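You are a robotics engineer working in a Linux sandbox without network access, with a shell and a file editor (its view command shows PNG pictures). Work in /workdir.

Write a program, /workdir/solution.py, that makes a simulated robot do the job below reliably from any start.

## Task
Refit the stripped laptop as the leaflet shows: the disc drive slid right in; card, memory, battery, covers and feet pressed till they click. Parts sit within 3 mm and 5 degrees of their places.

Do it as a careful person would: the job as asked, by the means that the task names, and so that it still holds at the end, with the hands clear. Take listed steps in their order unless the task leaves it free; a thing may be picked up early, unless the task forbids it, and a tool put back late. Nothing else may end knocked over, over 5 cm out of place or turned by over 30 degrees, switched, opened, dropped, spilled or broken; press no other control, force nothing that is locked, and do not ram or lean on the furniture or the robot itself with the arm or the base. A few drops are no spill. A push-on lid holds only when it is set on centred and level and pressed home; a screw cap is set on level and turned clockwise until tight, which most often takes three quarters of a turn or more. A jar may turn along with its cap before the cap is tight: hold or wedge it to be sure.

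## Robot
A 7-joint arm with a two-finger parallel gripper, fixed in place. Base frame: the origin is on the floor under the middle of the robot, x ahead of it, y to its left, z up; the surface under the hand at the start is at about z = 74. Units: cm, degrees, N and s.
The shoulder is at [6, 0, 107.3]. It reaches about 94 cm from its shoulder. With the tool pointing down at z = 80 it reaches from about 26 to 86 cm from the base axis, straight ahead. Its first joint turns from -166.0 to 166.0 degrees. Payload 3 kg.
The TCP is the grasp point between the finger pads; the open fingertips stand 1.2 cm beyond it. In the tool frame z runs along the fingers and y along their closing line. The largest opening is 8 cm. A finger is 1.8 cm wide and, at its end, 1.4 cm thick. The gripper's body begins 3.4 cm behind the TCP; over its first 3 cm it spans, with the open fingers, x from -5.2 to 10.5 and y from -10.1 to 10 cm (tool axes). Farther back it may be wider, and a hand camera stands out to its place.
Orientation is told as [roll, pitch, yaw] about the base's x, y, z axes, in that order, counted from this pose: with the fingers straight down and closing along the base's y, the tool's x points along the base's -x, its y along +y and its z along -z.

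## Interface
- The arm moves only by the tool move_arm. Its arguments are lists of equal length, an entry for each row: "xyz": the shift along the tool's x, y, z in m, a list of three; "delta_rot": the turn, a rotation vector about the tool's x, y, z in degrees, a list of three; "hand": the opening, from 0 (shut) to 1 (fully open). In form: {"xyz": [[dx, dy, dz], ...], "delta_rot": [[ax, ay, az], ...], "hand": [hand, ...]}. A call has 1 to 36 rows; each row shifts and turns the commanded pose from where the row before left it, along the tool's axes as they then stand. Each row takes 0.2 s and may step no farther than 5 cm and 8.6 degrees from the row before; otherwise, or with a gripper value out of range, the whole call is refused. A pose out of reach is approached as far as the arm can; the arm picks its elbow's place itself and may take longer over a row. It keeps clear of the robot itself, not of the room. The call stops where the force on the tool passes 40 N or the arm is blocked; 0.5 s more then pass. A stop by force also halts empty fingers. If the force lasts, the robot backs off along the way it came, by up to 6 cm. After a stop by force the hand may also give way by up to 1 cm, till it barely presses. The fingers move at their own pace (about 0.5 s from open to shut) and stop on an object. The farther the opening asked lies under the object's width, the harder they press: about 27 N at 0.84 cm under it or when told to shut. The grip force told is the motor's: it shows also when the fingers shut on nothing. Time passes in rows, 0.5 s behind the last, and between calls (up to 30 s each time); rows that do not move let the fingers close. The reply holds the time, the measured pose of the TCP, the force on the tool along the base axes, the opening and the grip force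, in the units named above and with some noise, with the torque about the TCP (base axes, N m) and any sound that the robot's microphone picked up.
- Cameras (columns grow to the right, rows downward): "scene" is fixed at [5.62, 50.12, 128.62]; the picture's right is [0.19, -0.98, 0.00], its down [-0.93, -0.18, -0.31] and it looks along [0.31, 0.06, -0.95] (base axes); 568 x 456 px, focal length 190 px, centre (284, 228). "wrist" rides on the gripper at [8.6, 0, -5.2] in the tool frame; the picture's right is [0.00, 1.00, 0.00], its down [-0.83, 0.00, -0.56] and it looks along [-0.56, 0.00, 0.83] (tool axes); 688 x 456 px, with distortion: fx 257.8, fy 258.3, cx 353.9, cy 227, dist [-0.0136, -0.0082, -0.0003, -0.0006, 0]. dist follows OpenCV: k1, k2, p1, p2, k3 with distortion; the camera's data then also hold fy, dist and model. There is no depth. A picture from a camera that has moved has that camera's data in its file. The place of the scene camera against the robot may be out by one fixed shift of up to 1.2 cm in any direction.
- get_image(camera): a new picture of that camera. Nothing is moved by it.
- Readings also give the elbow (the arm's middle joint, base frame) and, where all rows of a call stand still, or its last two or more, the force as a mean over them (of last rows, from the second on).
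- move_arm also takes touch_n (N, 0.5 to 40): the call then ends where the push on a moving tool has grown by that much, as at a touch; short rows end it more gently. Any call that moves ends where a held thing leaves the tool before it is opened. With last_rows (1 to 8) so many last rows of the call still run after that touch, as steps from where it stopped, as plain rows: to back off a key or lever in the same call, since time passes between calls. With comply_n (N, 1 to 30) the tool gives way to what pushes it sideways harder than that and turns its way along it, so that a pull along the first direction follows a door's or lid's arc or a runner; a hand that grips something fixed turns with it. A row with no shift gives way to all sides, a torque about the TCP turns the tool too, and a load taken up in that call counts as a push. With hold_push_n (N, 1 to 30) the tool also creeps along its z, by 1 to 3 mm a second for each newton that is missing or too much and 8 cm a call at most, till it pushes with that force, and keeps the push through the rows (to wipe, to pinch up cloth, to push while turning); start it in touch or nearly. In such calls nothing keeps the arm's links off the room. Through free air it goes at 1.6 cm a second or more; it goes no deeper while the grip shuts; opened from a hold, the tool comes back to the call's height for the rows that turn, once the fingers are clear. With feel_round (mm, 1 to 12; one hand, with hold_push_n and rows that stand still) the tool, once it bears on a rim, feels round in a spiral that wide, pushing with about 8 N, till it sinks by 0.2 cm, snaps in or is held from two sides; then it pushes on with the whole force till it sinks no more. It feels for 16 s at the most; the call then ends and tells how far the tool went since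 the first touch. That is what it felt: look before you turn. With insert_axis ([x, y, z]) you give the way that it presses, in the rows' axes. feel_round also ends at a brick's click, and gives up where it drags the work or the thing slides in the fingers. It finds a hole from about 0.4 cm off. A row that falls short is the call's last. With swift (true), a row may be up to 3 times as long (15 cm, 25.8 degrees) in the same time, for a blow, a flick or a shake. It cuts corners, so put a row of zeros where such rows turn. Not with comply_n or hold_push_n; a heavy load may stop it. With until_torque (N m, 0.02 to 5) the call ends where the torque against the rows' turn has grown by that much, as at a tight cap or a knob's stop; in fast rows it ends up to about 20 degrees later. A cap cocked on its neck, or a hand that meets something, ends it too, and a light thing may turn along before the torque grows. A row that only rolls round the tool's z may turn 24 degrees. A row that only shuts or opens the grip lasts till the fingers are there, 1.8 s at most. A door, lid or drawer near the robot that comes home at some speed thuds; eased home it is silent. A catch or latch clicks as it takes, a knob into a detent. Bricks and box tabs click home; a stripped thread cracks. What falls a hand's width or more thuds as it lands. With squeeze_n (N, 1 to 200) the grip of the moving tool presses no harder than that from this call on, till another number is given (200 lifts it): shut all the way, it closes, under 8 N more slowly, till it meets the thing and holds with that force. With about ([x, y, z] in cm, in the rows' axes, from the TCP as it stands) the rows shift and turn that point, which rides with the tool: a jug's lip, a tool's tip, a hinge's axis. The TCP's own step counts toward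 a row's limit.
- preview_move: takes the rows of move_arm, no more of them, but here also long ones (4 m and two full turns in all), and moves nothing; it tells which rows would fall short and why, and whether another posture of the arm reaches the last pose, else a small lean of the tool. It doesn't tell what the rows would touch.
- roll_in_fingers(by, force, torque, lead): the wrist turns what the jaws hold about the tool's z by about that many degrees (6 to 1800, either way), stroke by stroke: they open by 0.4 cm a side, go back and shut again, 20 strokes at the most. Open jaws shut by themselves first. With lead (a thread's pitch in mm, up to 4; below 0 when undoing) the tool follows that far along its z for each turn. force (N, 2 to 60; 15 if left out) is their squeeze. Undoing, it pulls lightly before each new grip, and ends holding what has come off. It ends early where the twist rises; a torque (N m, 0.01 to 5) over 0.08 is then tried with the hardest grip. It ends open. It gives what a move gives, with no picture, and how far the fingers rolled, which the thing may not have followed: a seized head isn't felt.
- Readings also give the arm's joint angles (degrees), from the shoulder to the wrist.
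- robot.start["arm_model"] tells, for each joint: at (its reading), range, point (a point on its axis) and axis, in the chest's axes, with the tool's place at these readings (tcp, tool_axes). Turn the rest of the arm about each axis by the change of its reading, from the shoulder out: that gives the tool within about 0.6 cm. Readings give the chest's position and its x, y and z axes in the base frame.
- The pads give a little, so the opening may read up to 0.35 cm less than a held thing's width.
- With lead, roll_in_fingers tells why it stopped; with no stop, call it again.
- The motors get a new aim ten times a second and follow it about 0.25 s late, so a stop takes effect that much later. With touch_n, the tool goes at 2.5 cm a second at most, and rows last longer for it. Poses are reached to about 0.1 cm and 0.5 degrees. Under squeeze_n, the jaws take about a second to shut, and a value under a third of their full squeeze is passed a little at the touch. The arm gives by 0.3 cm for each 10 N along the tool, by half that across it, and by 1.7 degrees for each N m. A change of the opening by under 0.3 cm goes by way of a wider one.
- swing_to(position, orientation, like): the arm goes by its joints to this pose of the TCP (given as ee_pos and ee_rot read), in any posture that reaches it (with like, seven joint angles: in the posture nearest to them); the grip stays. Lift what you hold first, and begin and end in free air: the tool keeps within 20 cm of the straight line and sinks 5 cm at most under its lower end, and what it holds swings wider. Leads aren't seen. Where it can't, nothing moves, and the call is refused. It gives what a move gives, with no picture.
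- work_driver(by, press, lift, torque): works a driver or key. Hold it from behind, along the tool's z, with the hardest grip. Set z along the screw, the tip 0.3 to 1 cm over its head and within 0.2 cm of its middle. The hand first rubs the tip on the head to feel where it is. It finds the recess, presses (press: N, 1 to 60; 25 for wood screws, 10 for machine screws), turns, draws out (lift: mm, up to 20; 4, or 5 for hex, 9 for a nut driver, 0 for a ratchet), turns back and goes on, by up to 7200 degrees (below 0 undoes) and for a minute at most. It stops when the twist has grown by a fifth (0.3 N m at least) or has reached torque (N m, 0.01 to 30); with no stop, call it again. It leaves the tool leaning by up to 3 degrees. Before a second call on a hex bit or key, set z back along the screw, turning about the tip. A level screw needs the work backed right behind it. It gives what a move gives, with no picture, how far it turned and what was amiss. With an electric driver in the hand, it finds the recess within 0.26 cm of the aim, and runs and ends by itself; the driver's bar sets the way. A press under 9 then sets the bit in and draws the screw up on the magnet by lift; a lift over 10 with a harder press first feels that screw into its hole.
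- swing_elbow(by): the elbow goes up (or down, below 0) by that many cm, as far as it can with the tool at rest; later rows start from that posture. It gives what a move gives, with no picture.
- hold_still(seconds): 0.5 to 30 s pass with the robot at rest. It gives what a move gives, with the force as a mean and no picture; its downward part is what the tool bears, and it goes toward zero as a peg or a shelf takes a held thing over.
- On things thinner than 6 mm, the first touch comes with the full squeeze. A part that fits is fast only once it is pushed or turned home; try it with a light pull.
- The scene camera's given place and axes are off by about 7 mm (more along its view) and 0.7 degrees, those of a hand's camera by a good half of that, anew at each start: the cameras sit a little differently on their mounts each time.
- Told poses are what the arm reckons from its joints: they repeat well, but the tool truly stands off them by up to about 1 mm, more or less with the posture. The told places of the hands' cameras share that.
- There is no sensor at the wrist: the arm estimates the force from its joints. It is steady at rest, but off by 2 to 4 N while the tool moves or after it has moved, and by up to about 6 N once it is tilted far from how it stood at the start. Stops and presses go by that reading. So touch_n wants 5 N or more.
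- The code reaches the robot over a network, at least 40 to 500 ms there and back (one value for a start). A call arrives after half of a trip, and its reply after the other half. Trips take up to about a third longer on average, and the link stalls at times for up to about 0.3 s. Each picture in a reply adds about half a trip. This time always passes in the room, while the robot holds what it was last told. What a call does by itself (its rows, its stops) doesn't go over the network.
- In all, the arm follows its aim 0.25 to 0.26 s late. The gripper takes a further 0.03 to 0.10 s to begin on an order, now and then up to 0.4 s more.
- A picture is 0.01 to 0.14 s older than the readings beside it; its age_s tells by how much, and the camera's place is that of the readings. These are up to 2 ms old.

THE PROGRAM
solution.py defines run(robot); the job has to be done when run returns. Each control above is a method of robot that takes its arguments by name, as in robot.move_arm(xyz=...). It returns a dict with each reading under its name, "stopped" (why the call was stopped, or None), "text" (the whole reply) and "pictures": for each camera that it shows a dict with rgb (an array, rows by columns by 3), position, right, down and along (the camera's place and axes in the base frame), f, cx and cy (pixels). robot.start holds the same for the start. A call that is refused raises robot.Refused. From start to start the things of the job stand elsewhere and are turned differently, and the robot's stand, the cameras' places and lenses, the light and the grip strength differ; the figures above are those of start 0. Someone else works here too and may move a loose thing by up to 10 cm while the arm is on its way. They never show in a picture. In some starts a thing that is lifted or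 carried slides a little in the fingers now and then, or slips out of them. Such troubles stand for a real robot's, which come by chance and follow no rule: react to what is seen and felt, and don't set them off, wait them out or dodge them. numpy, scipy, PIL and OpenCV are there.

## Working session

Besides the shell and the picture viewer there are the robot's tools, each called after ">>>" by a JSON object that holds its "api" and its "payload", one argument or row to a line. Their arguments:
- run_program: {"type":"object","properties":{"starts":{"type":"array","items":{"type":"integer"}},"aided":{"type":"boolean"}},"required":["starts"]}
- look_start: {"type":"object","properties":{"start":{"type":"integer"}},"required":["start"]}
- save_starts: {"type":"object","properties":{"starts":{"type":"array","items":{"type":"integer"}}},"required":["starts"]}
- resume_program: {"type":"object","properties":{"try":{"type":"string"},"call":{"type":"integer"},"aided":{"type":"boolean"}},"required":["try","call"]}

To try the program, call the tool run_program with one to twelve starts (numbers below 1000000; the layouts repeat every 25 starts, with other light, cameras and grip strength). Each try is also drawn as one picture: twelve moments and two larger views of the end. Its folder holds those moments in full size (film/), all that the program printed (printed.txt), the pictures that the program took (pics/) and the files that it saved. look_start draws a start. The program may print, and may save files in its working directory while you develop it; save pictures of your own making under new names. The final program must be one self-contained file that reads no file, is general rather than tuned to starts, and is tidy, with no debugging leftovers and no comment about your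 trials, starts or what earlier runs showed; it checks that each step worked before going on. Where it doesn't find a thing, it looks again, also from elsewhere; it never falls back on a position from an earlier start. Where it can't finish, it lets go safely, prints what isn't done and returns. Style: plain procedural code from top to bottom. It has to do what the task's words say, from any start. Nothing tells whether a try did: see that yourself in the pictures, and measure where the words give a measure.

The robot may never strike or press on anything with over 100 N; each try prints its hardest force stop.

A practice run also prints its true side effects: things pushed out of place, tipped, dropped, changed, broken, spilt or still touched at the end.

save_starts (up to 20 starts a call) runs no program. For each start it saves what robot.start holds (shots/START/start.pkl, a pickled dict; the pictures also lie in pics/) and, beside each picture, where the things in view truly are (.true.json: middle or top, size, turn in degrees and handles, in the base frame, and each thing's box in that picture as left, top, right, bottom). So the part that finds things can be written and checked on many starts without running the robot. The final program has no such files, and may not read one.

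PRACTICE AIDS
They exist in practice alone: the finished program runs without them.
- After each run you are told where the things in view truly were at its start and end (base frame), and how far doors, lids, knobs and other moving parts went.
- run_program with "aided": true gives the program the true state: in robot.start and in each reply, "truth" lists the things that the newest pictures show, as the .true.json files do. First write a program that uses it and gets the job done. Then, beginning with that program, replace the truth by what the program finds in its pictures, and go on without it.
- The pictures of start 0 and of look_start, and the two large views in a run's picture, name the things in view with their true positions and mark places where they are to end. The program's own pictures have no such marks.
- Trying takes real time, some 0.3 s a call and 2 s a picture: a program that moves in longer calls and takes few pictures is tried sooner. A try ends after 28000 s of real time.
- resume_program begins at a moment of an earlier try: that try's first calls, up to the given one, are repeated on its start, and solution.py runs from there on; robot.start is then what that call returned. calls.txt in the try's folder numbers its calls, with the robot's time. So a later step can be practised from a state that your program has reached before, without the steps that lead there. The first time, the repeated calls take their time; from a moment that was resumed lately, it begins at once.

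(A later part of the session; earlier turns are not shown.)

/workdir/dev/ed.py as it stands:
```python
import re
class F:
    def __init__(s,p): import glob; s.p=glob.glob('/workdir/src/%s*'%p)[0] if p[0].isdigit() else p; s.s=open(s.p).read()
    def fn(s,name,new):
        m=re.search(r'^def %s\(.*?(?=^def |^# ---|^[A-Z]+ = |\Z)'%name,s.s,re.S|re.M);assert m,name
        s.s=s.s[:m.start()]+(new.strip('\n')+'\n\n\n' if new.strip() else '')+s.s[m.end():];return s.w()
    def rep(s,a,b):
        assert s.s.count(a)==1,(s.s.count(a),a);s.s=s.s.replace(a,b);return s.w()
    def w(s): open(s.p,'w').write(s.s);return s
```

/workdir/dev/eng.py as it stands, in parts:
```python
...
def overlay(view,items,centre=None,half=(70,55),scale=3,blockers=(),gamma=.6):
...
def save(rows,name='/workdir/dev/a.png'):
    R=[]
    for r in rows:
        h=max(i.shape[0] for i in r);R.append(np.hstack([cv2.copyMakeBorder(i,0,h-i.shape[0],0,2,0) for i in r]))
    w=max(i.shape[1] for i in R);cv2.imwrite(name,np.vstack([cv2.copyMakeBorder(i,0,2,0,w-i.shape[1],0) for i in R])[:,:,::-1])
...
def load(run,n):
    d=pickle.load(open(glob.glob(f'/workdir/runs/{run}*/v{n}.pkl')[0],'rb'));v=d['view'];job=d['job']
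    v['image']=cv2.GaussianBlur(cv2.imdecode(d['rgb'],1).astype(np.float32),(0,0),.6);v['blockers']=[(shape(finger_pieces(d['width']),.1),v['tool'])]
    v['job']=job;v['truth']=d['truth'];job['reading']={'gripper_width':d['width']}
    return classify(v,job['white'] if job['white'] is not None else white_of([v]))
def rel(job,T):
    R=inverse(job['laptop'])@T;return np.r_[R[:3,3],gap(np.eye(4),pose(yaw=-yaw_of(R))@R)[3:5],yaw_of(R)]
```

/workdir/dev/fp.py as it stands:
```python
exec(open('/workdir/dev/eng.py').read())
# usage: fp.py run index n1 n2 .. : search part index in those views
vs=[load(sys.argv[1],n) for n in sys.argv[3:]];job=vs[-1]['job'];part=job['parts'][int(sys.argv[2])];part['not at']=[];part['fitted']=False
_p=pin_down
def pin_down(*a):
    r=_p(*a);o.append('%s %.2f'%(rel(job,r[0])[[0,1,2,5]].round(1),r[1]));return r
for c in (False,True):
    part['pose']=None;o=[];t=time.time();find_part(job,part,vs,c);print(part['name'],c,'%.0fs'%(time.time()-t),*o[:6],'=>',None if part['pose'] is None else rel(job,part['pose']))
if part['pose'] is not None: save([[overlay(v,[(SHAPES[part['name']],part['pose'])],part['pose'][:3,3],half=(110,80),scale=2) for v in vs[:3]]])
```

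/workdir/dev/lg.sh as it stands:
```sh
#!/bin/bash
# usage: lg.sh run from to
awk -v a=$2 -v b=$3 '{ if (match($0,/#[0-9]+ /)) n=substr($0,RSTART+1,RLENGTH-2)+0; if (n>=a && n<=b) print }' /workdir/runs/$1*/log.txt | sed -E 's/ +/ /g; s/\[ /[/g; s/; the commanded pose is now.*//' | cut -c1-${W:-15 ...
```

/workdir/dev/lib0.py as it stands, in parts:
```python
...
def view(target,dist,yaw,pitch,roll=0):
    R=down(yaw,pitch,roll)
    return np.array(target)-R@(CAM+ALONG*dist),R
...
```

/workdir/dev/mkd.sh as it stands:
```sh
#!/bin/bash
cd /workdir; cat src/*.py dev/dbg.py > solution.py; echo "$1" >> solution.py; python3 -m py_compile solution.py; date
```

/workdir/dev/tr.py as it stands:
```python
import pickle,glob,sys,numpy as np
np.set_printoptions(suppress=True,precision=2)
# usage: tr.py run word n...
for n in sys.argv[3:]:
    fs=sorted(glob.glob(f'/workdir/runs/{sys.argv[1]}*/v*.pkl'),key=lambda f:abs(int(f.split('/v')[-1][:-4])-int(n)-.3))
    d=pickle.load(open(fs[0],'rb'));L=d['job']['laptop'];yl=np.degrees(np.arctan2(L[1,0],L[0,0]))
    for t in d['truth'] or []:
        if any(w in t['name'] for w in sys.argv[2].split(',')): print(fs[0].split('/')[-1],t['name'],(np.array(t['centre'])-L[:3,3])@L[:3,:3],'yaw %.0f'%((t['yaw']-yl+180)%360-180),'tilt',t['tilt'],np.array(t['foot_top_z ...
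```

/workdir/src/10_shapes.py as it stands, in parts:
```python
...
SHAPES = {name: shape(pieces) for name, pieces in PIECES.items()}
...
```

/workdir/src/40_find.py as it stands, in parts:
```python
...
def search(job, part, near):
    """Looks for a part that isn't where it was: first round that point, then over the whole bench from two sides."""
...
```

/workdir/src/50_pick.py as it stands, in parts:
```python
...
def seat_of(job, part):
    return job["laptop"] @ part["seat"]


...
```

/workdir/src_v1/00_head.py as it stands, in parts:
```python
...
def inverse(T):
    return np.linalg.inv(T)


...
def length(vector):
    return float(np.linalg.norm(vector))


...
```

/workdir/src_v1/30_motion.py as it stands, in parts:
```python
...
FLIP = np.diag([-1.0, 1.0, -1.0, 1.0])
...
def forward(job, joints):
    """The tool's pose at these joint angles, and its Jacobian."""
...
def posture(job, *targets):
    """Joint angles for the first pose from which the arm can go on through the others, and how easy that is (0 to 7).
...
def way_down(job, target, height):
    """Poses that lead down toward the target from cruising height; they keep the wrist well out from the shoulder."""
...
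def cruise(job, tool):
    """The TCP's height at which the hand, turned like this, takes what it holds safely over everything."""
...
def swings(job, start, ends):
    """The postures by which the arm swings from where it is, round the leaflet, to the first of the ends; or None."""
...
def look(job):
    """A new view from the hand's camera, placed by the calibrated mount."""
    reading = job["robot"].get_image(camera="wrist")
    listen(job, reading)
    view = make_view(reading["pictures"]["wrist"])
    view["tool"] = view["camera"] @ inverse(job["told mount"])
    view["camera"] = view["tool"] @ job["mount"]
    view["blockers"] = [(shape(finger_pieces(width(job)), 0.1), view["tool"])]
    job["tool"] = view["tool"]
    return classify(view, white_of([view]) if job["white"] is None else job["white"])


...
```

```bash
cd /workdir; ls runs/018_start21/v{19,20,31,32,33}?.pkl | xargs -n1 basename | tr '\n' ' '; echo; python3 dev/fp.py 018_start4 9 627 630; python3 dev/fp.py 018_start4 10 1099; python3 dev/fp.py 018_start4 1 1099;  python3 dev/tr.py 018_start21 card,memory 205 324 | cut -c1-120
```

```text
v194.pkl v201.pkl v204.pkl v207.pkl v313.pkl v320.pkl v323.pkl v326.pkl v330.pkl v333.pkl v338.pkl 
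plain cover False 3s [  5.4 -21.9  -0.3 -19.2] 0.14 [   9.7  -19.     1.2 -140.6] 0.13 => None
plain cover True 3s [ 5.2 -6.9  3.  -0.1] 0.79 => [ 5.19 -6.89  3.04  0.85  0.5  -0.14]
battery False 2s [-4.6 12.8 -2.4 -9.5] 0.00 [ 3.  13.6 -0.9 42.9] 0.00 => None
battery True 4s [-0.1  9.6  1.4  1.2] 0.90 => [-0.11  9.62  1.43 -0.29  1.46  1.23]
fan False 2s [-18.9   4.5   0.6 -57.5] 0.39 [-18.5 -12.4   1.2 -53.7] 0.16 [ -3.7 -16.5   1.  164.1] 0.08 [ -0.8 -17.3   1.3 105.1] 0.09 [-20.    6.5   0.3 150.4] 0.30 => None
fan True 1s [  11.6    0.6    1.2 -180. ] 0.94 => [  11.59    0.56    1.24    0.84    0.95 -179.95]
v204.pkl wireless card [23.31 -3.96  1.69] yaw 0 tilt 0 [1.6 1.9] 
v204.pkl laptop memory stick [23.51 -3.16  1.39] yaw 6 tilt 0 [1.3 1.6] 
v204.pkl laptop memory stick [30.8  -2.62  1.39] yaw -9 tilt 0 [1.3 1.6] 
v323.pkl wireless card [23.31 -3.96  1.69] yaw 0 tilt 0 [1.6 1.9] 
v323.pkl laptop memory stick [23.51 -3.16  1.39] yaw 6 tilt 0 [1.3 1.6] 
v323.pkl laptop memory stick [19.7  -2.58  0.39] yaw 176 tilt 180 [0.3 0.6] 
```

```bash
cd /workdir && python3 dev/fp.py 018_start21 3 201 204; dev/mkd.sh "TRIES=3;LIMIT=3000;GO_ON=False"
```

```text
card False 0s => None
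card True 2s [23.4 -4.1  1.6 -0.4] 0.88 => [23.39 -4.1   1.63 -0.52 -1.05 -0.41]
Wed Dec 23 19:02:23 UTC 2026
```

>>> {"api": "run_program", "payload": {
  "starts": [4,21,0,17],
  "aided": true
}}

```text
start 4: the program ran to its end; ended at 480 s after 347 calls; force stops 0; side effects: none; picture: runs/021_start4/film.png
truly, at the start (base frame, cm): laptop processor middle [43.6, 15.8, 75.5], turned -50.0 degrees; heat pipe middle [23.7, 73.6, 75.9], turned -45.0 degrees; laptop fan middle [49.4, 9.9, 75.8], turned -41.0 degrees; small solid-state disk middle [60.0, 11.7, 75.7], turned 45.0 degrees; slim disc drive middle [10.2, 55.6, 76.2], turned -45.0 degrees; wireless card middle [54.0, 4.5, 75.5], turned -45.0 degrees; laptop memory stick middle [49.8, 20.9, 75.4], turned -30.0 degrees; laptop memory stick middle [55.6, 18.1, 75.4], turned -47.0 degrees; long battery pack middle [-2.6, 69.1, 75.2], turned -150.0 degrees; vented bay cover middle [19.4, 65.0, 75.8], turned -45.0 degrees; plain bay cover middle [65.5, 28.5, 75.8], turned -45.0 degrees; push-in foot middle [55.7, 27.4, 75.1], turned -50.0 degrees; push-in foot middle [57.3, 41.5, 74.8], turned 179.0 degrees; stripped laptop middle [35.0, 40.7, 75.6], turned -45.0 degrees
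truly, at the end (base frame, cm): heat pipe middle [40.6, 37.8, 76.3], turned -45.0 degrees; laptop fan middle [43.3, 32.9, 76.2], turned -45.0 degrees; small solid-state disk middle [60.0, 11.7, 75.7], turned 45.0 degrees; slim disc drive middle [10.2, 55.6, 76.2], turned -45.0 degrees; wireless card middle [39.2, 36.1, 76.4], turned -47.0 degrees; laptop memory stick middle [30.4, 35.4, 76.4], turned -45.0 degrees; laptop memory stick middle [33.7, 32.1, 76.4], turned -45.0 degrees; long battery pack middle [-2.6, 69.1, 75.2], turned -150.0 degrees; vented bay cover middle [19.4, 65.0, 75.8], turned -45.0 degrees; plain bay cover middle [65.5, 28.5, 75.8], turned -45.0 degrees; push-in foot middle [55.7, 27.4, 75.1], turned -50.0 degrees; stripped laptop middle [35.0, 40.7, 75.6], turned -45.0 degrees; leaflet middle [58.3, 67.4, 87.3], turned -51.0 degrees
0 processor 35 OK grip put_ insp:0.01,0.01,0,2.2,0.52,-0.61
1 fan 71 OK grip put_ insp:0.03,0.03,-0.11,1.2,-0.51,-0.02
2 heat pipe 107 OK grip put_ insp:-0.01,-0.06,0.03,-0.13,-0.13,0.03
3 card 182 OK grip put_ insp:-0.06,0.02,0.12,3.6,0.23,-1.5 snap pres
4 memory 227 OK grip put_ insp:0.01,-0.01,0.07,0.48,0.55,0.23 snap pres
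5 memory 267 FAILED grip pop put_ insp:-0.02,-0.01,0.06,0.12,1.1,0.34 snap pres insp:0.01,0.03,-0.05,0.26,0.48,0.37 pres insp:-0.01,0.01,-0.02,0.32,0.74,0.36
fitted 5 clicks 2 calls 347 t 480.1 real 487 L [35.1  40.78 73.99] -45.36

start 21: the program ran to its end; ended at 807 s after 508 calls; force stops 0; side effects: none; picture: runs/021_start21/film.png
truly, at the start (base frame, cm): laptop processor middle [31.2, -14.4, 75.5], turned -89.0 degrees; heat pipe middle [58.7, 40.3, 75.9], turned -90.0 degrees; laptop fan middle [31.3, -22.5, 75.8], turned -90.0 degrees; small solid-state disk middle [40.7, -29.2, 75.7], turned 0.0 degrees; slim disc drive middle [36.5, 37.1, 76.2], turned -90.0 degrees; wireless card middle [31.3, -30.0, 75.5], turned -90.0 degrees; laptop memory stick middle [40.1, -14.6, 75.4], turned -84.0 degrees; laptop memory stick middle [40.6, -21.9, 75.4], turned -99.0 degrees; long battery pack middle [36.1, 58.1, 75.1], turned -157.0 degrees; vented bay cover middle [49.7, 37.2, 75.8], turned -90.0 degrees; plain bay cover middle [56.6, -21.5, 75.8], turned -92.0 degrees; push-in foot middle [33.0, -36.9, 74.8], turned -137.0 degrees; push-in foot middle [47.8, -18.9, 75.1], turned 180.0 degrees; stripped laptop middle [43.5, 9.0, 75.6], turned -90.0 degrees
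truly, at the end (base frame, cm): laptop processor middle [44.6, 8.4, 76.1], turned -90.0 degrees; heat pipe middle [45.3, 3.2, 76.3], turned -90.0 degrees; laptop fan middle [43.8, -2.2, 76.2], turned -90.0 degrees; small solid-state disk middle [40.7, -29.2, 75.7], turned 0.0 degrees; slim disc drive middle [36.5, 37.1, 76.2], turned -90.0 degrees; wireless card middle [43.2, 2.8, 76.4], turned -90.0 degrees; laptop memory stick middle [36.4, 8.5, 76.4], turned -89.0 degrees; laptop memory stick middle [36.4, 3.9, 76.4], turned -90.0 degrees; long battery pack middle [36.1, 58.1, 75.1], turned -157.0 degrees; vented bay cover middle [49.7, 37.2, 75.8], turned -90.0 degrees; plain bay cover middle [56.6, -21.5, 75.8], turned -92.0 degrees; push-in foot middle [33.0, -36.9, 74.8], turned -137.0 degrees; push-in foot middle [47.8, -18.9, 75.1], turned 180.0 degrees; stripped laptop middle [43.4, 9.1, 75.6], turned -90.0 degrees; leaflet middle [79.9, 13.6, 87.3], turned -90.0 degrees
0 processor 38 OK grip slid#61[0.07, 0.45, 0.22] put_ insp:-0.01,0,0.07,-0.46,-0.18,-0.13
1 fan 77 OK grip put_ insp:0,-0.09,0.01,-2.1,-0.61,-0.33
2 heat pipe 114 OK grip put_ insp:0.01,0.04,0.08,-0.11,-0.04,-0.48
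3 card 167 OK grip put_ insp:-0.01,0.02,0.08,0.51,-0.6,-0.83 snap pres
4 memory 211 OK grip put_ insp:-0.01,0.02,0.2,-0.21,0.1,0.68 snap pres
5 memory 258 FAILED grip pop put_ insp:-0.04,0.04,0.19,-0.26,-0.06,-0.01 snap pres insp:-0.05,0,0.09,-0.42,-0.07,0.05 pres insp:-0.04,-0.01,0.08,-0.3,-0,-0.03 pop grip snap put_ insp:-0.04,-0,0.07,-0.37,-0.1,0.26
fitted 5 clicks 2 calls 508 t 806.7 real 767 L [43.39  9.   73.99] -90.17

start 0: the program ran to its end; ended at 408 s after 222 calls; force stops 1, the hardest at 40 N; side effects: none; picture: runs/021_start0/film.png
truly, at the start (base frame, cm): laptop processor middle [29.7, 22.6, 75.5], turned -56.0 degrees; heat pipe middle [9.5, 80.6, 75.9], turned -45.0 degrees; laptop fan middle [34.5, 16.8, 75.8], turned -45.0 degrees; small solid-state disk middle [45.9, 18.7, 75.7], turned 45.0 degrees; slim disc drive middle [-4.0, 62.6, 76.2], turned -45.0 degrees; wireless card middle [40.7, 12.2, 75.3], turned -48.0 degrees; laptop memory stick middle [36.0, 29.2, 75.4], turned -57.0 degrees; laptop memory stick middle [40.8, 25.2, 75.4], turned -33.0 degrees; long battery pack middle [-15.9, 78.2, 75.2], turned 130.0 degrees; vented bay cover middle [5.2, 72.0, 75.8], turned -49.0 degrees; plain bay cover middle [51.4, 35.6, 75.8], turned -45.0 degrees; push-in foot middle [59.0, 57.1, 74.8], turned 179.0 degrees; push-in foot middle [37.5, 5.7, 74.7], turned -64.0 degrees; stripped laptop middle [20.9, 47.7, 75.6], turned -45.0 degrees
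truly, at the end (base frame, cm): heat pipe middle [26.4, 44.8, 76.3], turned -45.0 degrees; laptop fan middle [29.2, 39.9, 76.2], turned -45.0 degrees; small solid-state disk middle [46.0, 18.9, 75.7], turned 46.0 degrees; slim disc drive middle [-4.0, 62.6, 76.2], turned -45.0 degrees; wireless card middle [40.6, 16.1, 74.5], turned -38.0 degrees; laptop memory stick middle [36.0, 29.2, 75.4], turned -57.0 degrees; laptop memory stick middle [40.8, 25.2, 75.4], turned -33.0 degrees; long battery pack middle [-15.9, 78.2, 75.2], turned 130.0 degrees; vented bay cover middle [5.2, 72.0, 75.8], turned -49.0 degrees; plain bay cover middle [51.4, 35.6, 75.8], turned -45.0 degrees; push-in foot middle [59.0, 57.1, 74.8], turned 179.0 degrees; stripped laptop middle [20.9, 47.7, 75.6], turned -45.0 degrees; leaflet middle [42.2, 77.5, 87.3], turned -45.0 degrees
0 processor 35 OK grip slid#57[-0.16, -0.17, -0.05] put_ insp:-0.04,-0,0.02,0.6,0.02,-0.38
1 fan 76 OK grip put_ insp:0.05,-0.04,-0.15,-0.05,1.1,0.32
2 heat pipe 116 OK grip put_ insp:0.03,0.01,0.01,0.92,-0.2,0.05
3 card 157 FAILED sear grip:False grip:False FORCE#215 grip:False
fitted 3 clicks 0 calls 222 t 407.2 real 382 L [20.81 47.7  74.03] -44.84

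start 17: the program ran to its end; ended at 531 s after 379 calls; force stops 1, the hardest at 40 N; side effects: none; picture: runs/021_start17/film.png
truly, at the start (base frame, cm): laptop processor middle [32.7, -10.3, 75.3], turned -90.0 degrees; heat pipe middle [58.7, 45.3, 75.9], turned -90.0 degrees; laptop fan middle [31.3, -17.5, 75.8], turned -90.0 degrees; small solid-state disk middle [40.6, -24.1, 75.7], turned 1.0 degrees; slim disc drive middle [33.2, 38.9, 76.2], turned 88.0 degrees; wireless card middle [32.8, -25.3, 75.1], turned -91.0 degrees; laptop memory stick middle [45.1, -11.0, 75.1], turned -106.0 degrees; laptop memory stick middle [40.7, -16.5, 75.4], turned -90.0 degrees; long battery pack middle [38.1, 62.1, 75.1], turned -19.0 degrees; vented bay cover middle [49.7, 42.2, 75.8], turned -90.0 degrees; plain bay cover middle [56.5, -16.2, 75.8], turned -90.0 degrees; push-in foot middle [28.4, 7.1, 74.8], turned 79.0 degrees; push-in foot middle [62.2, 7.1, 74.8], turned -141.0 degrees; stripped laptop middle [43.5, 14.0, 75.6], turned -90.0 degrees; leaflet middle [80.1, 9.9, 87.3], turned -86.0 degrees
truly, at the end (base frame, cm): heat pipe middle [45.2, 8.2, 76.3], turned -90.0 degrees; laptop fan middle [43.9, 2.8, 76.2], turned -91.0 degrees; small solid-state disk middle [40.6, -24.1, 75.7], turned 1.0 degrees; slim disc drive middle [33.2, 38.9, 76.2], turned 88.0 degrees; wireless card middle [43.2, 7.9, 76.4], turned -89.0 degrees; laptop memory stick middle [36.5, 13.6, 76.4], turned -90.0 degrees; laptop memory stick middle [36.4, 8.8, 76.6], turned -85.0 degrees; long battery pack middle [38.1, 62.1, 75.1], turned -19.0 degrees; vented bay cover middle [49.7, 42.2, 75.8], turned -90.0 degrees; plain bay cover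 middle [56.5, -16.2, 75.8], turned -90.0 degrees; push-in foot middle [28.4, 7.1, 74.8], turned 79.0 degrees; stripped laptop middle [43.5, 14.2, 75.6], turned -90.0 degrees; leaflet middle [80.1, 9.9, 87.3], turned -86.0 degrees
0 processor 37 OK grip put_ insp:-0.05,0.07,-0.03,0.99,0.37,-0.25
1 fan 79 OK grip put_:False set_ grip put_ insp:0.03,0.06,-0.12,0.19,-0.23,-0.6
2 heat pipe 149 OK grip put_ insp:-0.03,-0.02,-0.01,-0.75,0.22,-0.05
3 card 191 OK grip put_ insp:-0.01,0.09,0.15,0.21,0.55,1.2 snap pres
4 memory 243 OK grip put_ insp:-0.02,0.01,0.14,-0.29,1.1,0.25 snap pres
5 memory 290 FAILED grip pop put_ insp:-0.01,0.01,0.14,-0.16,1.1,0.09 FORCE#338 snap pres insp:-0.03,0.04,-0.02,-0.25,0.65,0.22 pres insp:-0.01,0.03,-0,-0.33,0.56,0.22
fitted 5 clicks 2 calls 379 t 530.9 real 531 L [43.5  14.17 73.99] -90.48
```

```bash
cd /workdir; grep -B7 -A2 "pop" runs/021_start4/log.txt | sed -E 's/ +/ /g; s/\[ /[/g' | cut -c1-170; echo; W=170 dev/lg.sh 021_start17 330 340 | grep -v refit; echo; W=150 dev/lg.sh 021_start4 120 175 | grep -v "refit\|^ *#" | head -14
```

```text
 #288 mo t395 [0.57 -6.98 4. -0.2 0.4 90.36] F [-1.1 -0.6 1.3] w 2.9
 held [-0.03 0.03 -0.76 0.32 -0.45 -0. ] yaw -90.3 s 0.79 at [0.63 -7. 3.25 0.07 0.1 0.09] v289 True
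 laptop [34.97 40.72 74.02] -45.31 s 0.75 (v289) True
 #290 mo t396 [0.55 -6.96 3.84 -0.2 0.4 90.31] F [-1.1 -0.1 1.1] w 2.9
 #291 mo t397 [0.66 -6.96 3.84 -0.2 0.4 90.31] F [-1.7 -0.2 0.2] w 2.9
 #292 mo t398 [0.66 -7. 3.63 -0.2 0.4 90.31] F [-1.6 -0.2 0. ] w 2.9
 ease_in [0.63 -6.96 3.06 -0.32 0.45 90.3 ] (0.8, np.float64(0.52)) left 0.57
 #293 mo t399 [0.65 -7.01 3.62 -0.2 0.4 90.31] F [-1.3 -0.1 -0.2] w 3.29 ('heard', 'pop')
 #294 mo t401 [0.65 -6.91 5.77 -0.2 0.4 90.31] F [-0.7 -0.6 -0.6] w 3.29
-> put_in True

 #331 mo t452 [-0.67 -4.26 7.48 -0.1 0.1 164.38] F [-2. -0.4 1. ] w 7.99
 laptop [43.46 14.19 73.99] -90.44 s 0.71 (v329,v332) True
-> inspect [-0.01 0.01 0.14 -0.16 1.12 0.09]
press memory 0.45
 #334 mo t458 [0.6 -6.95 7.54 0. 0. -89.96] F [-1.6 0.2 1.9] w 0.0
 #335 mo t460 [0.58 -6.96 4.5 -0. -0.1 -89.86] F [-1.4 0.8 2.5] w 0.0
 #336 mo t460 [0.59 -6.99 4.24 0. 0. -89.86] F [-1.1 0.3 2.2] w 0.0
 #337 mo t461 [0.62 -6.97 3.94 -0. -0.1 -89.96] F [-0.7 1.4 1.7] w 0.0
 #338 mo t462 [0.64 -6.98 3.85 0. 0. -89.96] F [-2.1 -0. 1.1] w 0.0 ('heard', 'snap') ('stopped in row 2', 'the force on the tool passed its limit at 40 N (the readings a
 ease_in [0.59 -6.99 3.82 0. 0. -90. ] (np.float64(0.6387263587757843), -0.45, 0.45) left 0.03
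 #339 mo t464 [0.61 -7.03 6.32 0. 0. -89.86] F [0.6 0.9 0.4] w 0.0
-> press None
inspect memory
 #340 mo t465 [0.61 -7.01 7.46 0. 0. -89.96] F [-2. 0.7 2.1] w 0.0

 ease_in [-36.47 14.55 2.56 0. -0.68 -179.93] (np.float64(0.8),) left 0.03
-> grip True
held [0.11 -0.02 -1.31 0.27 -0.89 0. ] yaw -179.9 s 0.49 at [-36.51 14.71 3.27 -0.1 1.75 0.31] v124 True
put_in heat pipe
 held [0.11 -0.02 -1.3 0.38 -0.68 0. ] yaw -179.9 s 0.46 at [0.9 1.3 5.7 -0.05 0.1 0.08] v128 True
 laptop [35.11 40.72 73.99] -45.05 s 0.79 (v128) True
 held [0.11 -0.01 -1.28 0.51 -0.72 -0. ] yaw -179.9 s 0.49 at [0.79 1.34 2.65 -0.16 0.13 -0.02] v130 True
 laptop [35.11 40.74 74.01] -45.06 s 0.76 (v130) True
 ease_in [0.89 1.18 2.99 -0.51 0.72 179.88] (0.8, np.float64(0.36)) left 0.52
 held [0.1 -0.01 -1.29 0.59 -0.99 0. ] yaw -179.8 s 0.51 at [0.87 1.43 2.62 -0.22 0.42 0.12] v136 True
 laptop [35.14 40.73 74.03] -45.03 s 0.75 (v136) True
 ease_in [0.88 1.18 2.99 -0.59 0.99 179.75] (0.8, np.float64(0.36)) left 0.57
 held [0.11 -0.01 -1.29 0.7 -1.1 0. ] yaw -179.7 s 0.52 at [0.83 1.42 2.68 0.04 -0.01 0.06] v141 True
 laptop [35.14 40.75 74.03] -45.07 s 0.74 (v141) True
```

```bash
cd /workdir && W=150 dev/lg.sh 021_start0 157 222 | grep -v "w 7.9\|w 8.0" | grep -v "pin.*0\.[0-3].)" | head -60
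```

```text
 search card [40.86 12.13 81.52]
 pin card ([36.35 -8.23 -0.04 3.09 3.68 7.28],0.76) (v168,v171)
 -> search True
 pin card ([36.34 -8.26 0.09 2.65 5.29 7.23],0.88) (v175,v178)
-> locate True
grasp ((0, np.float64(0.5)), '[36.38 -8.1 1.45 2.65 7.34 97.4 ]', 3.7, 'lift', np.float64(0.44))
grip card (0,0.50) [18.68 -48.39 -72.69 -2.66 9.99 134.6 ] 2.70 3.70
 #180 mo t343 [36.4 -7.84 3.6 2.78 7.3 97.36] F [-0.2 -0.4 0.2] w 3.74
 -> refit ([36.35 -8.21 0.1 2.65 5.28 7.54],0.73)
 #182 mo t346 [36.37 -8.04 2.01 2.78 7.3 97.86] F [-1.2 0.8 0.7] w 3.74
 #183 mo t347 [36.42 -7.96 2.01 2.78 7.3 97.86] F [-1.2 0.5 0.2] w 3.74
 #184 mo t348 [36.45 -7.94 1.8 2.79 7.2 97.86] F [-0.7 0.9 1.5] w 3.74
 #185 mo t349 [36.43 -7.94 1.76 2.39 7.1 97.79] F [-0.7 -0.6 6.9] w 3.74
 ease_in [36.39 -8.05 1.45 2.65 7.34 97.71] (np.float64(0.55),) left 0.32
 #186 mo t351 [36.45 -7.68 4.25 2.49 6.9 97.88] F [-2.5 0.5 -0.5] w 3.74
-> grip False
locate card
 #187 mo t353 [36.43 -7.72 7.47 2.39 6.9 97.79] F [-0.6 1.1 -0.1] w 3.74
 pin card ([36.38 -8.31 0.2 1.96 -1.07 6.18],0.89) (v190,v193)
-> locate True
grasp ((0, np.float64(0.5)), '[36.36 -8.35 1.46 -1.07 -1.96 96.18]', 4.5, 'lift', np.float64(0.44))
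grip card (0,0.50) [18.87 -48.5 -72.76 0. 0. 134.84] 2.70 4.50
 #195 mo t367 [36.33 -8.41 3.72 -1.3 -1.9 96.21] F [-1.8 -0.6 -0.1] w 4.46
 -> refit ([36.35 -8.28 0.2 1.94 -1.06 5.89],0.80)
 #197 mo t370 [36.22 -8.32 2.04 -1.3 -1.9 95.71] F [-1.8 -0.3 0.2] w 4.46
 #198 mo t371 [36.33 -8.35 2.04 -1.3 -1.9 95.71] F [-2.3 0.1 -0.3] w 4.46
 #199 mo t372 [36.32 -8.35 1.79 -1.3 -1.9 95.71] F [-2.2 0.6 0.2] w 4.46
 #200 mo t374 [36.36 -8.34 1.62 -0.9 -1.8 95.82] F [-2.3 -0.1 5.1] w 4.46
 ease_in [36.33 -8.33 1.46 -1.06 -1.94 95.89] (np.float64(0.55),) left 0.15
 #201 mo t375 [36.25 -8.45 4.11 -1.1 -1.9 95.82] F [-0.6 0.6 -0.6] w 4.46
-> grip False
locate card
 #202 mo t377 [36.25 -8.46 7.48 -1.1 -1.9 95.82] F [-1. 0.1 0.5] w 4.46
 pin card ([36.37 -8.29 0.16 1.43 0.13 5.99],0.91) (v205,v208)
-> locate True
grasp ((0, np.float64(0.5)), '[36.38 -8.32 1.43 0.13 -1.43 95.99]', 4.5, 'lift', np.float64(0.44))
grip card (0,0.50) [18.87 -48.5 -72.76 0. 0. 134.84] 2.70 4.50
 #210 mo t391 [36.42 -8.39 3.61 0.2 -1.6 96.04] F [-1.4 0. 0.4] w 4.46
 -> refit ([36.36 -8.27 0.17 1.42 0.13 5.95],0.84)
 #212 mo t394 [36.38 -8.3 1.97 0.2 -1.5 96.04] F [-0.7 -0.1 1.1] w 4.46
 #213 mo t395 [36.38 -8.33 1.76 0.2 -1.6 96.04] F [-1. 0. 0.6] w 4.46
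 #214 mo t396 [36.38 -8.33 1.54 0.1 -1.6 96.04] F [-1.2 -1.1 3.5] w 4.46
 ease_in [36.36 -8.3 1.44 0.13 -1.42 95.95] (np.float64(0.55),) left 0.10
 #215 mo t397 [36.28 -8.34 1.7 0.2 -1.4 96.14] F [-2.1 -3.2 10.5] w 3.34 ('stopped in row 1', 'the force on the tool passed its limit at 40 N (the rea
 #216 mo t399 [36.32 -8.32 1.56 0.1 -1.5 96.14] F [-1.4 0.5 -0.4] w 4.54
 #217 mo t400 [36.44 -8.4 3.9 0.1 -1.5 96.14] F [0.7 0.6 -0.9] w 4.54
-> grip False
#218 mo t402 [36.4 -8.44 7.36 0.1 -1.5 96.14] F [-1.2 -0.8 -1.2] w 4.54
```

```bash
cd /workdir && W=120 dev/lg.sh 021_start4 129 141 | grep "#"; python3 dev/tr.py 021_start0 card 30 80 90 97 112 130 156 161 | cut -c1-90; W=130 dev/lg.sh 021_start17 79 105 | grep -v "refit\|w 7.9\|w 8.0" | head -24
```

```text
 #129 mo t198 [0.83 1.15 3.94 -0.3 0.7 179.85] F [0.3 -0.1 -0.5] w 3.52
 #131 mo t200 [0.86 1.23 3.81 -0.3 0.6 179.86] F [0.3 0. -0.1] w 3.52
 #132 mo t200 [0.85 1.18 3.8 -0.4 0.7 179.87] F [-0.2 0.1 -0.4] w 3.52
 #133 mo t202 [0.87 1.18 3.59 -0.3 0.7 179.86] F [-0.5 -0.5 0.2] w 3.52
 #134 mo t202 [0.87 1.16 3.51 -0.3 0.5 179.96] F [-0.2 -1.9 4.1] w 3.52
 #135 mo t204 [0.88 1.24 3.88 -0.3 0.7 179.86] F [-0.6 -1.5 -0.7] w 3.52
 #137 mo t205 [0.86 1.22 3.82 -0.7 1.2 179.84] F [-1.1 -1.7 -0.7] w 3.52
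 #138 mo t206 [0.85 1.23 3.63 -0.7 1.2 179.84] F [-0.5 -0.6 -0.1] w 3.52
 #139 mo t207 [0.85 1.21 3.56 -0.9 1. 179.84] F [0.4 -1.9 4.5] w 3.52
 #140 mo t208 [0.85 1.22 3.94 -0.7 1.2 179.84] F [0. -1.3 -1.5] w 3.52
v29.pkl wireless card [ 39.04 -11.26   1.3 ] yaw -3 tilt 37 [0.2 2.4] 
v80.pkl wireless card [ 38.98 -11.21   1.28] yaw -3 tilt 37 [0.2 2.4] 
v89.pkl wireless card [ 38.98 -11.21   1.28] yaw -3 tilt 37 [0.2 2.4] 
v96.pkl wireless card [ 38.98 -11.21   1.28] yaw -3 tilt 37 [0.2 2.4] 
v113.pkl wireless card [ 39.09 -11.08   1.32] yaw -3 tilt 37 [0.2 2.4] 
v127.pkl wireless card [ 39.12 -11.2    1.27] yaw -3 tilt 37 [0.2 2.4] 
v157.pkl wireless card [ 39.1  -11.14   1.3 ] yaw -3 tilt 37 [0.2 2.4] 
v161.pkl wireless card [36.38 -8.39  0.47] yaw 5 tilt 0 [0.3 0.6] 
 pin fan ([31.62 -11.97 1.16 0.38 -1.4 90.26],0.82) (v83,v86)
-> locate True
grasp ((0, np.float64(0.0)), '[31.63 -12.22 2.64 0.39 -11.4 90.22]', 6.6, 'lift', np.float64(0.52))
grip fan (0,0.00) [14.59 -43.36 -72.52 -0. -10. -179.63] 4.80 6.60
 #91 mo t146 [31.6 -12.62 4.82 0.3 -11.2 90.1 ] F [-1.3 1.1 2. ] w 6.6
 #93 mo t147 [31.6 -12.3 3.42 0.3 -11.2 90.1 ] F [0. -1.4 -0.1] w 6.6
 #94 mo t148 [31.6 -12.32 3.43 0.3 -11.2 90.1 ] F [-1.2 0.2 0.5] w 6.6
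 #95 mo t149 [31.68 -12.27 3.19 0.3 -11.2 90.1 ] F [-0.5 -0. 0.5] w 6.6
 #96 mo t150 [31.69 -12.28 2.98 0.3 -11.2 90.1 ] F [-2.4 0.8 2.2] w 6.6
 #97 mo t151 [31.69 -12.14 2.74 0.3 -11.2 90.1 ] F [-1.5 0.1 1.7] w 6.6
 ease_in [31.64 -12.16 2.64 0.38 -11.37 90.25] (np.float64(0.8),) left 0.09
 #98 mo t152 [31.69 -12.14 2.73 0.3 -11.2 90.1 ] F [-2.1 0.3 1.6] w 4.69
-> grip True
#99 mo t154 [31.63 -12.16 4.72 0.3 -11.3 90.1 ] F [-1.6 -0.2 0.7] w 4.69
held [-0.06 0.03 -1.57 -0.02 10.28 0. ] yaw -89.4 s 0.49 at [31.66 -11.94 3.15 0.98 0.25 0.73] v100 True
put_in fan
 #101 mo t156 [36.54 -6.33 6.35 0.3 -11.2 90.1 ] F [-0.9 1.4 1. ] w 4.69
 #102 mo t158 [39.95 -1.66 10.32 0.3 -11.2 90.1 ] F [-3.7 -1.7 0.8] w 4.69
 no travel [11.43 0.18 3.26 0.02 -10.28 89.43] None [27.2, 16.9, -56.5, 148.9, 61.0, 22.2, -84.0]
-> put_in False
set_aside fan
 #103 mo t159 [39.95 -1.66 14.4 0.3 -11.2 90.1 ] F [-2.3 -1. -0.4] w 4.69
```

```bash
cd /workdir && cat > dev/t1.py <<'E'
exec(open('/workdir/dev/eng.py').read())
out=[]
for r,n in (('021_start4',130),('021_start4',136)):
    v=load(r,n);job=v['job'];print(rel(job,v['tool']@FLIP),rel(job,job['aim']@FLIP),job['hold'][:3,3],rel(job,v['tool']@job['hold']))
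    out.append(overlay(v,[(SHAPES['heat pipe'],v['tool']@job['hold']),(SHAPES['laptop'],job['laptop'])],scale=1))
save([out])
E
python3 dev/t1.py; grep -n "v130" runs/021_start4/log.txt | head -3
```

```text
[  0.89   1.32   3.94  -0.35   0.6  179.86] [  0.89   1.17   3.9   -0.38   0.68 179.93] [-0.11 -0.02  1.3 ] [ 0.79  1.35  2.64 -0.03  0.09 -0.07]
[  0.96   1.42   3.91  -0.37   0.57 179.87] [  0.89   1.18   3.89  -0.51   0.72 179.88] [-0.11 -0.01  1.28] [ 0.87  1.44  2.63 -0.14  0.16 -0.01]
187:  held [ 0.11 -0.01 -1.28  0.51 -0.72 -0.  ] yaw -179.9 s 0.49 at [ 0.79  1.34  2.65 -0.16  0.13 -0.02] v130 True
188:  laptop [35.11 40.74 74.01] -45.06 s 0.76 (v130) True
```

View /workdir/dev/a.png

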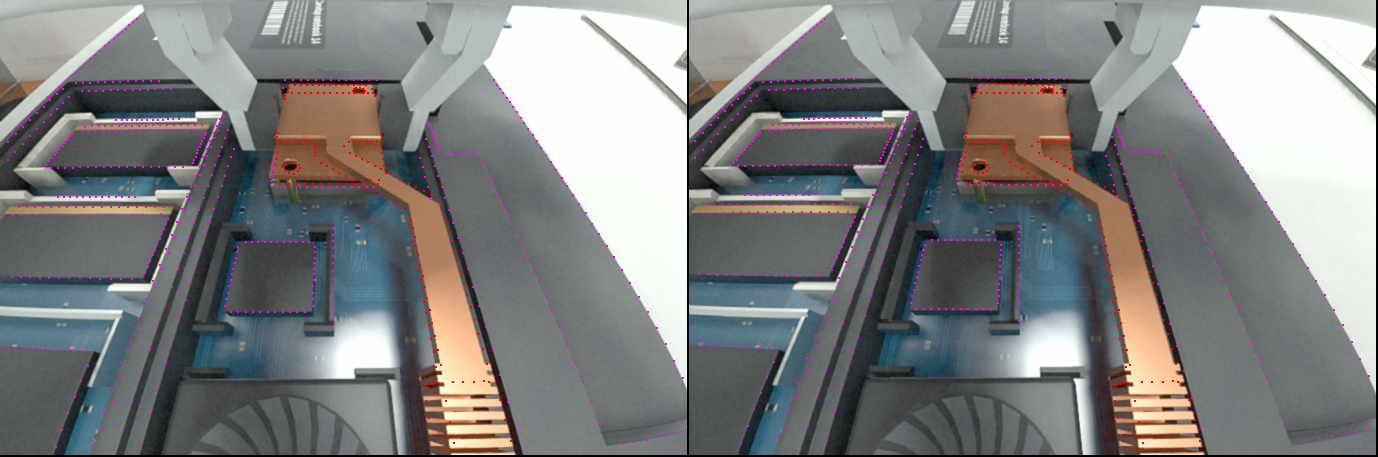

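```bash
cd /workdir && cat > dev/t1.py <<'E'
exec(open('/workdir/dev/eng.py').read())
import re,json
for r in ('021_start4','021_start21'):
  o=[]
  for l in open(f'runs/{r}/log.txt'):
    m=re.search(r'#(\d+) mo t\d+ \[(.*?)\]',l)
    if m and os.path.exists(f'runs/{r}/v{int(m[1])+1}.pkl') and 35<int(m[1])<300:
        d=pickle.load(open(f'runs/{r}/v{int(m[1])+1}.pkl','rb'));p=np.array(m[2].split(),float);e=rel(d['job'],d['view']['tool']@FLIP)-p
        if length(e[:3])>.04:o.append('%s y%.0f %s'%(m[1],p[5],e[[0,1,2,5]].round(2).tolist()))
        else:o.append('.')
  print(*o)
E
python3 dev/t1.py
```

```text
38 y28 [-0.07, 0.01, -0.02, -0.04] 41 y108 [0.04, 0.04, 0.01, -0.01] 44 y-5 [-0.08, 0.01, -0.01, -0.02] 54 y-5 [-0.07, 0.02, -0.02, -0.01] 59 y-1 [-0.08, 0.01, -0.02, -0.04] . 70 y149 [0.08, 0.11, -0.0, -0.01] 74 y18 [-0.04, 0.04, 0.0, -0.01] 77 y98 [0.08, 0.03, -0.01, 0.0] 80 y94 [0.09, 0.0, 0.0, 0.03] 90 y94 [0.05, 0.01, -0.02, 0.01] 95 y90 [0.06, 0.0, -0.01, -0.04] . 106 y136 [0.09, 0.09, 0.02, 0.04] 110 y82 [0.06, 0.02, 0.0, 0.02] 113 y162 [0.09, 0.11, -0.01, 0.05] 116 y-180 [0.07, 0.15, 0.0, 0.02] 123 y-180 [0.07, 0.13, -0.04, 0.05] 129 y180 [0.06, 0.17, -0.0, 0.01] 135 y180 [0.08, 0.18, 0.03, 0.01] 140 y180 [0.06, 0.17, 0.03, -0.03] 145 y180 [0.08, 0.17, 0.01, -0.01] 153 y180 [0.06, 0.14, 0.02, -0.0] 161 y180 [0.08, 0.16, 0.0, 0.05] 168 y180 [0.05, 0.19, 0.02, -0.0] . 181 y143 [0.09, 0.12, 0.01, 0.01] . 188 y91 [0.1, 0.02, -0.01, -0.05] 191 y91 [0.07, 0.02, -0.01, -0.01] 198 y91 [0.09, 0.03, -0.02, -0.01] 204 y89 [0.06, -0.01, -0.01, -0.04] . 218 y142 [0.08, 0.11, -0.0, -0.01] . 233 y105 [0.1, 0.04, 0.0, -0.04] 236 y88 [0.07, 0.01, 0.0, 0.01] 243 y88 [0.06, 0.01, 0.03, -0.01] 248 y90 [0.05, 0.03, -0.01, 0.04] . 259 y144 [0.08, 0.08, 0.01, 0.04] . 273 y111 [0.07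, 0.05, 0.02, 0.02] 276 y105 [0.1, 0.07, 0.01, 0.01] 283 y105 [0.06, 0.04, 0.01, 0.01] 288 y90 [0.09, 0.02, 0.01, 0.04] .
37 y63 [0.05, 0.0, 0.0, -0.02] 41 y20 [0.09, -0.08, -0.0, -0.03] 44 y100 [0.02, -0.04, -0.01, 0.0] 49 y1 [0.04, -0.11, 0.01, -0.03] 56 y1 [0.09, -0.1, 0.01, -0.02] 62 y0 [0.05, -0.09, 0.01, 0.01] 73 y52 [0.04, -0.01, 0.02, 0.03] 76 y152 [-0.06, -0.01, 0.02, 0.03] 80 y9 [0.07, -0.08, 0.02, -0.02] . 86 y90 [0.05, 0.0, 0.01, 0.04] . . 110 y37 [0.07, -0.04, 0.02, 0.02] . 117 y88 [0.04, 0.0, -0.0, 0.05] 120 y168 [-0.08, -0.03, -0.02, -0.01] 123 y180 [-0.06, -0.08, -0.0, 0.0] 133 y-180 [-0.07, -0.07, 0.01, -0.03] 139 y-180 [-0.06, -0.04, -0.01, 0.03] 147 y-180 [-0.05, -0.06, -0.01, 0.04] 152 y180 [-0.07, -0.09, 0.04, 0.03] 163 y45 [0.07, -0.03, 0.0, 0.01] . 170 y0 [0.05, -0.08, 0.01, 0.01] . . 183 y90 [0.06, -0.01, -0.01, 0.03] . 198 y44 [0.07, -0.04, 0.0, 0.05] 201 y144 [-0.03, -0.04, -0.0, -0.0] 214 y18 [0.04, -0.06, -0.01, 0.04] . 220 y81 [0.04, -0.03, -0.0, 0.0] 227 y81 [0.06, -0.01, 0.03, -0.02] . 235 y90 [0.04, -0.02, 0.01, -0.02] 245 y48 [0.08, -0.03, -0.02, 0.04] 248 y147 [-0.04, -0.02, -0.02, 0.02] 262 y27 [0.08, -0.06, 0.0, -0.01] . . . . . 297 y56 [0.06, -0.03, 0.03, 0.0]
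```

```bash
cd /workdir && python3 - <<'E'
exec(open('dev/ed.py').read())
f=F('30')
f.rep('''    view["tool"] = view["camera"] @ inverse(job["told mount"])
''','''    view["tool"] = view["camera"] @ inverse(job["told mount"])
    view["tool"][:3, 3] = reading["ee_pos"]
''')
E
cat > dev/t1.py <<'E'
exec(open('/workdir/dev/eng.py').read())
job=load('021_start17',100)['job'];L=job['laptop']
q=np.array([27.2, 16.9, -56.5, 148.9, 61.0, 22.2, -84.0]);job['reading']['joint angles']=q
T=seat_of(job,job['parts'][1])@inverse(job['hold']);d=way_down(job,T,cruise(job,T));p=posture(job,*d,T);print(p,len(d),job['limits'])
_h=hops
def hops(job,a,b,depth=0):
    r=_h(job,a,b,depth);print(depth,a.round(),b.round(),r is not None);return r
print(swings(job,forward(job,q)[0],[*d,T]))
E
python3 dev/t1.py
```

```text
(array([-67.12,  23.98,  55.  , 154.62, -86.52,  16.92,  69.16]), np.float64(6.021799839035963)) 1 [[-164.  -99. -164.    6. -164.  -33. -209.]
 [ 164.   99.  164.  174.  164.  179.  119.]]
3 [ 27.  17. -56. 149.  61.  22. -84.] [ 18.  11. -43. 153.  55.  14. -75.] True
3 [ 18.  11. -43. 153.  55.  14. -75.] [  9.   8. -29. 156.  52.   9. -68.] True
2 [ 27.  17. -56. 149.  61.  22. -84.] [  9.   8. -29. 156.  52.   9. -68.] True
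2 [  9.   8. -29. 156.  52.   9. -68.] [ -8.   7.  -1. 161.  47.   2. -55.] True
1 [ 27.  17. -56. 149.  61.  22. -84.] [ -8.   7.  -1. 161.  47.   2. -55.] True
3 [ -8.   7.  -1. 161.  47.   2. -55.] [-19.   8.  13. 163.  34.  -1. -40.] True
3 [-19.   8.  13. 163.  34.  -1. -40.] [-49.  12.  27. 159. -63.   1.  39.] True
2 [ -8.   7.  -1. 161.  47.   2. -55.] [-49.  12.  27. 159. -63.   1.  39.] True
3 [-49.  12.  27. 159. -63.   1.  39.] [-58.  16.  41. 157. -78.   7.  57.] True
3 [-58.  16.  41. 157. -78.   7.  57.] [-67.  24.  55. 155. -87.  17.  69.] True
2 [-49.  12.  27. 159. -63.   1.  39.] [-67.  24.  55. 155. -87.  17.  69.] True
1 [ -8.   7.  -1. 161.  47.   2. -55.] [-67.  24.  55. 155. -87.  17.  69.] True
0 [ 27.  17. -56. 149.  61.  22. -84.] [-67.  24.  55. 155. -87.  17.  69.] True
[array([ 18.08,  10.94, -42.56, 153.11,  54.83,  14.4 , -74.9 ]), array([  9.15,   8.35, -28.62, 156.32,  51.52,   9.47, -67.82]), array([ -8.1 ,   7.21,  -0.75, 160.8 ,  46.66,   2.26, -54.52]), array([-18.6 ,   7.63,  13.19, 163.28,  34.41,  -1.19, -40.34]), array([-48.75,  11.8 ,  27.12, 159.45, -62.92,   1.45,  39.17]), array([-58.41,  16.29,  41.06, 156.52, -78.14,   7.37,  57.19]), array([-67.12,  23.98,  55.  , 154.62, -86.52,  16.92,  69.16])]
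```

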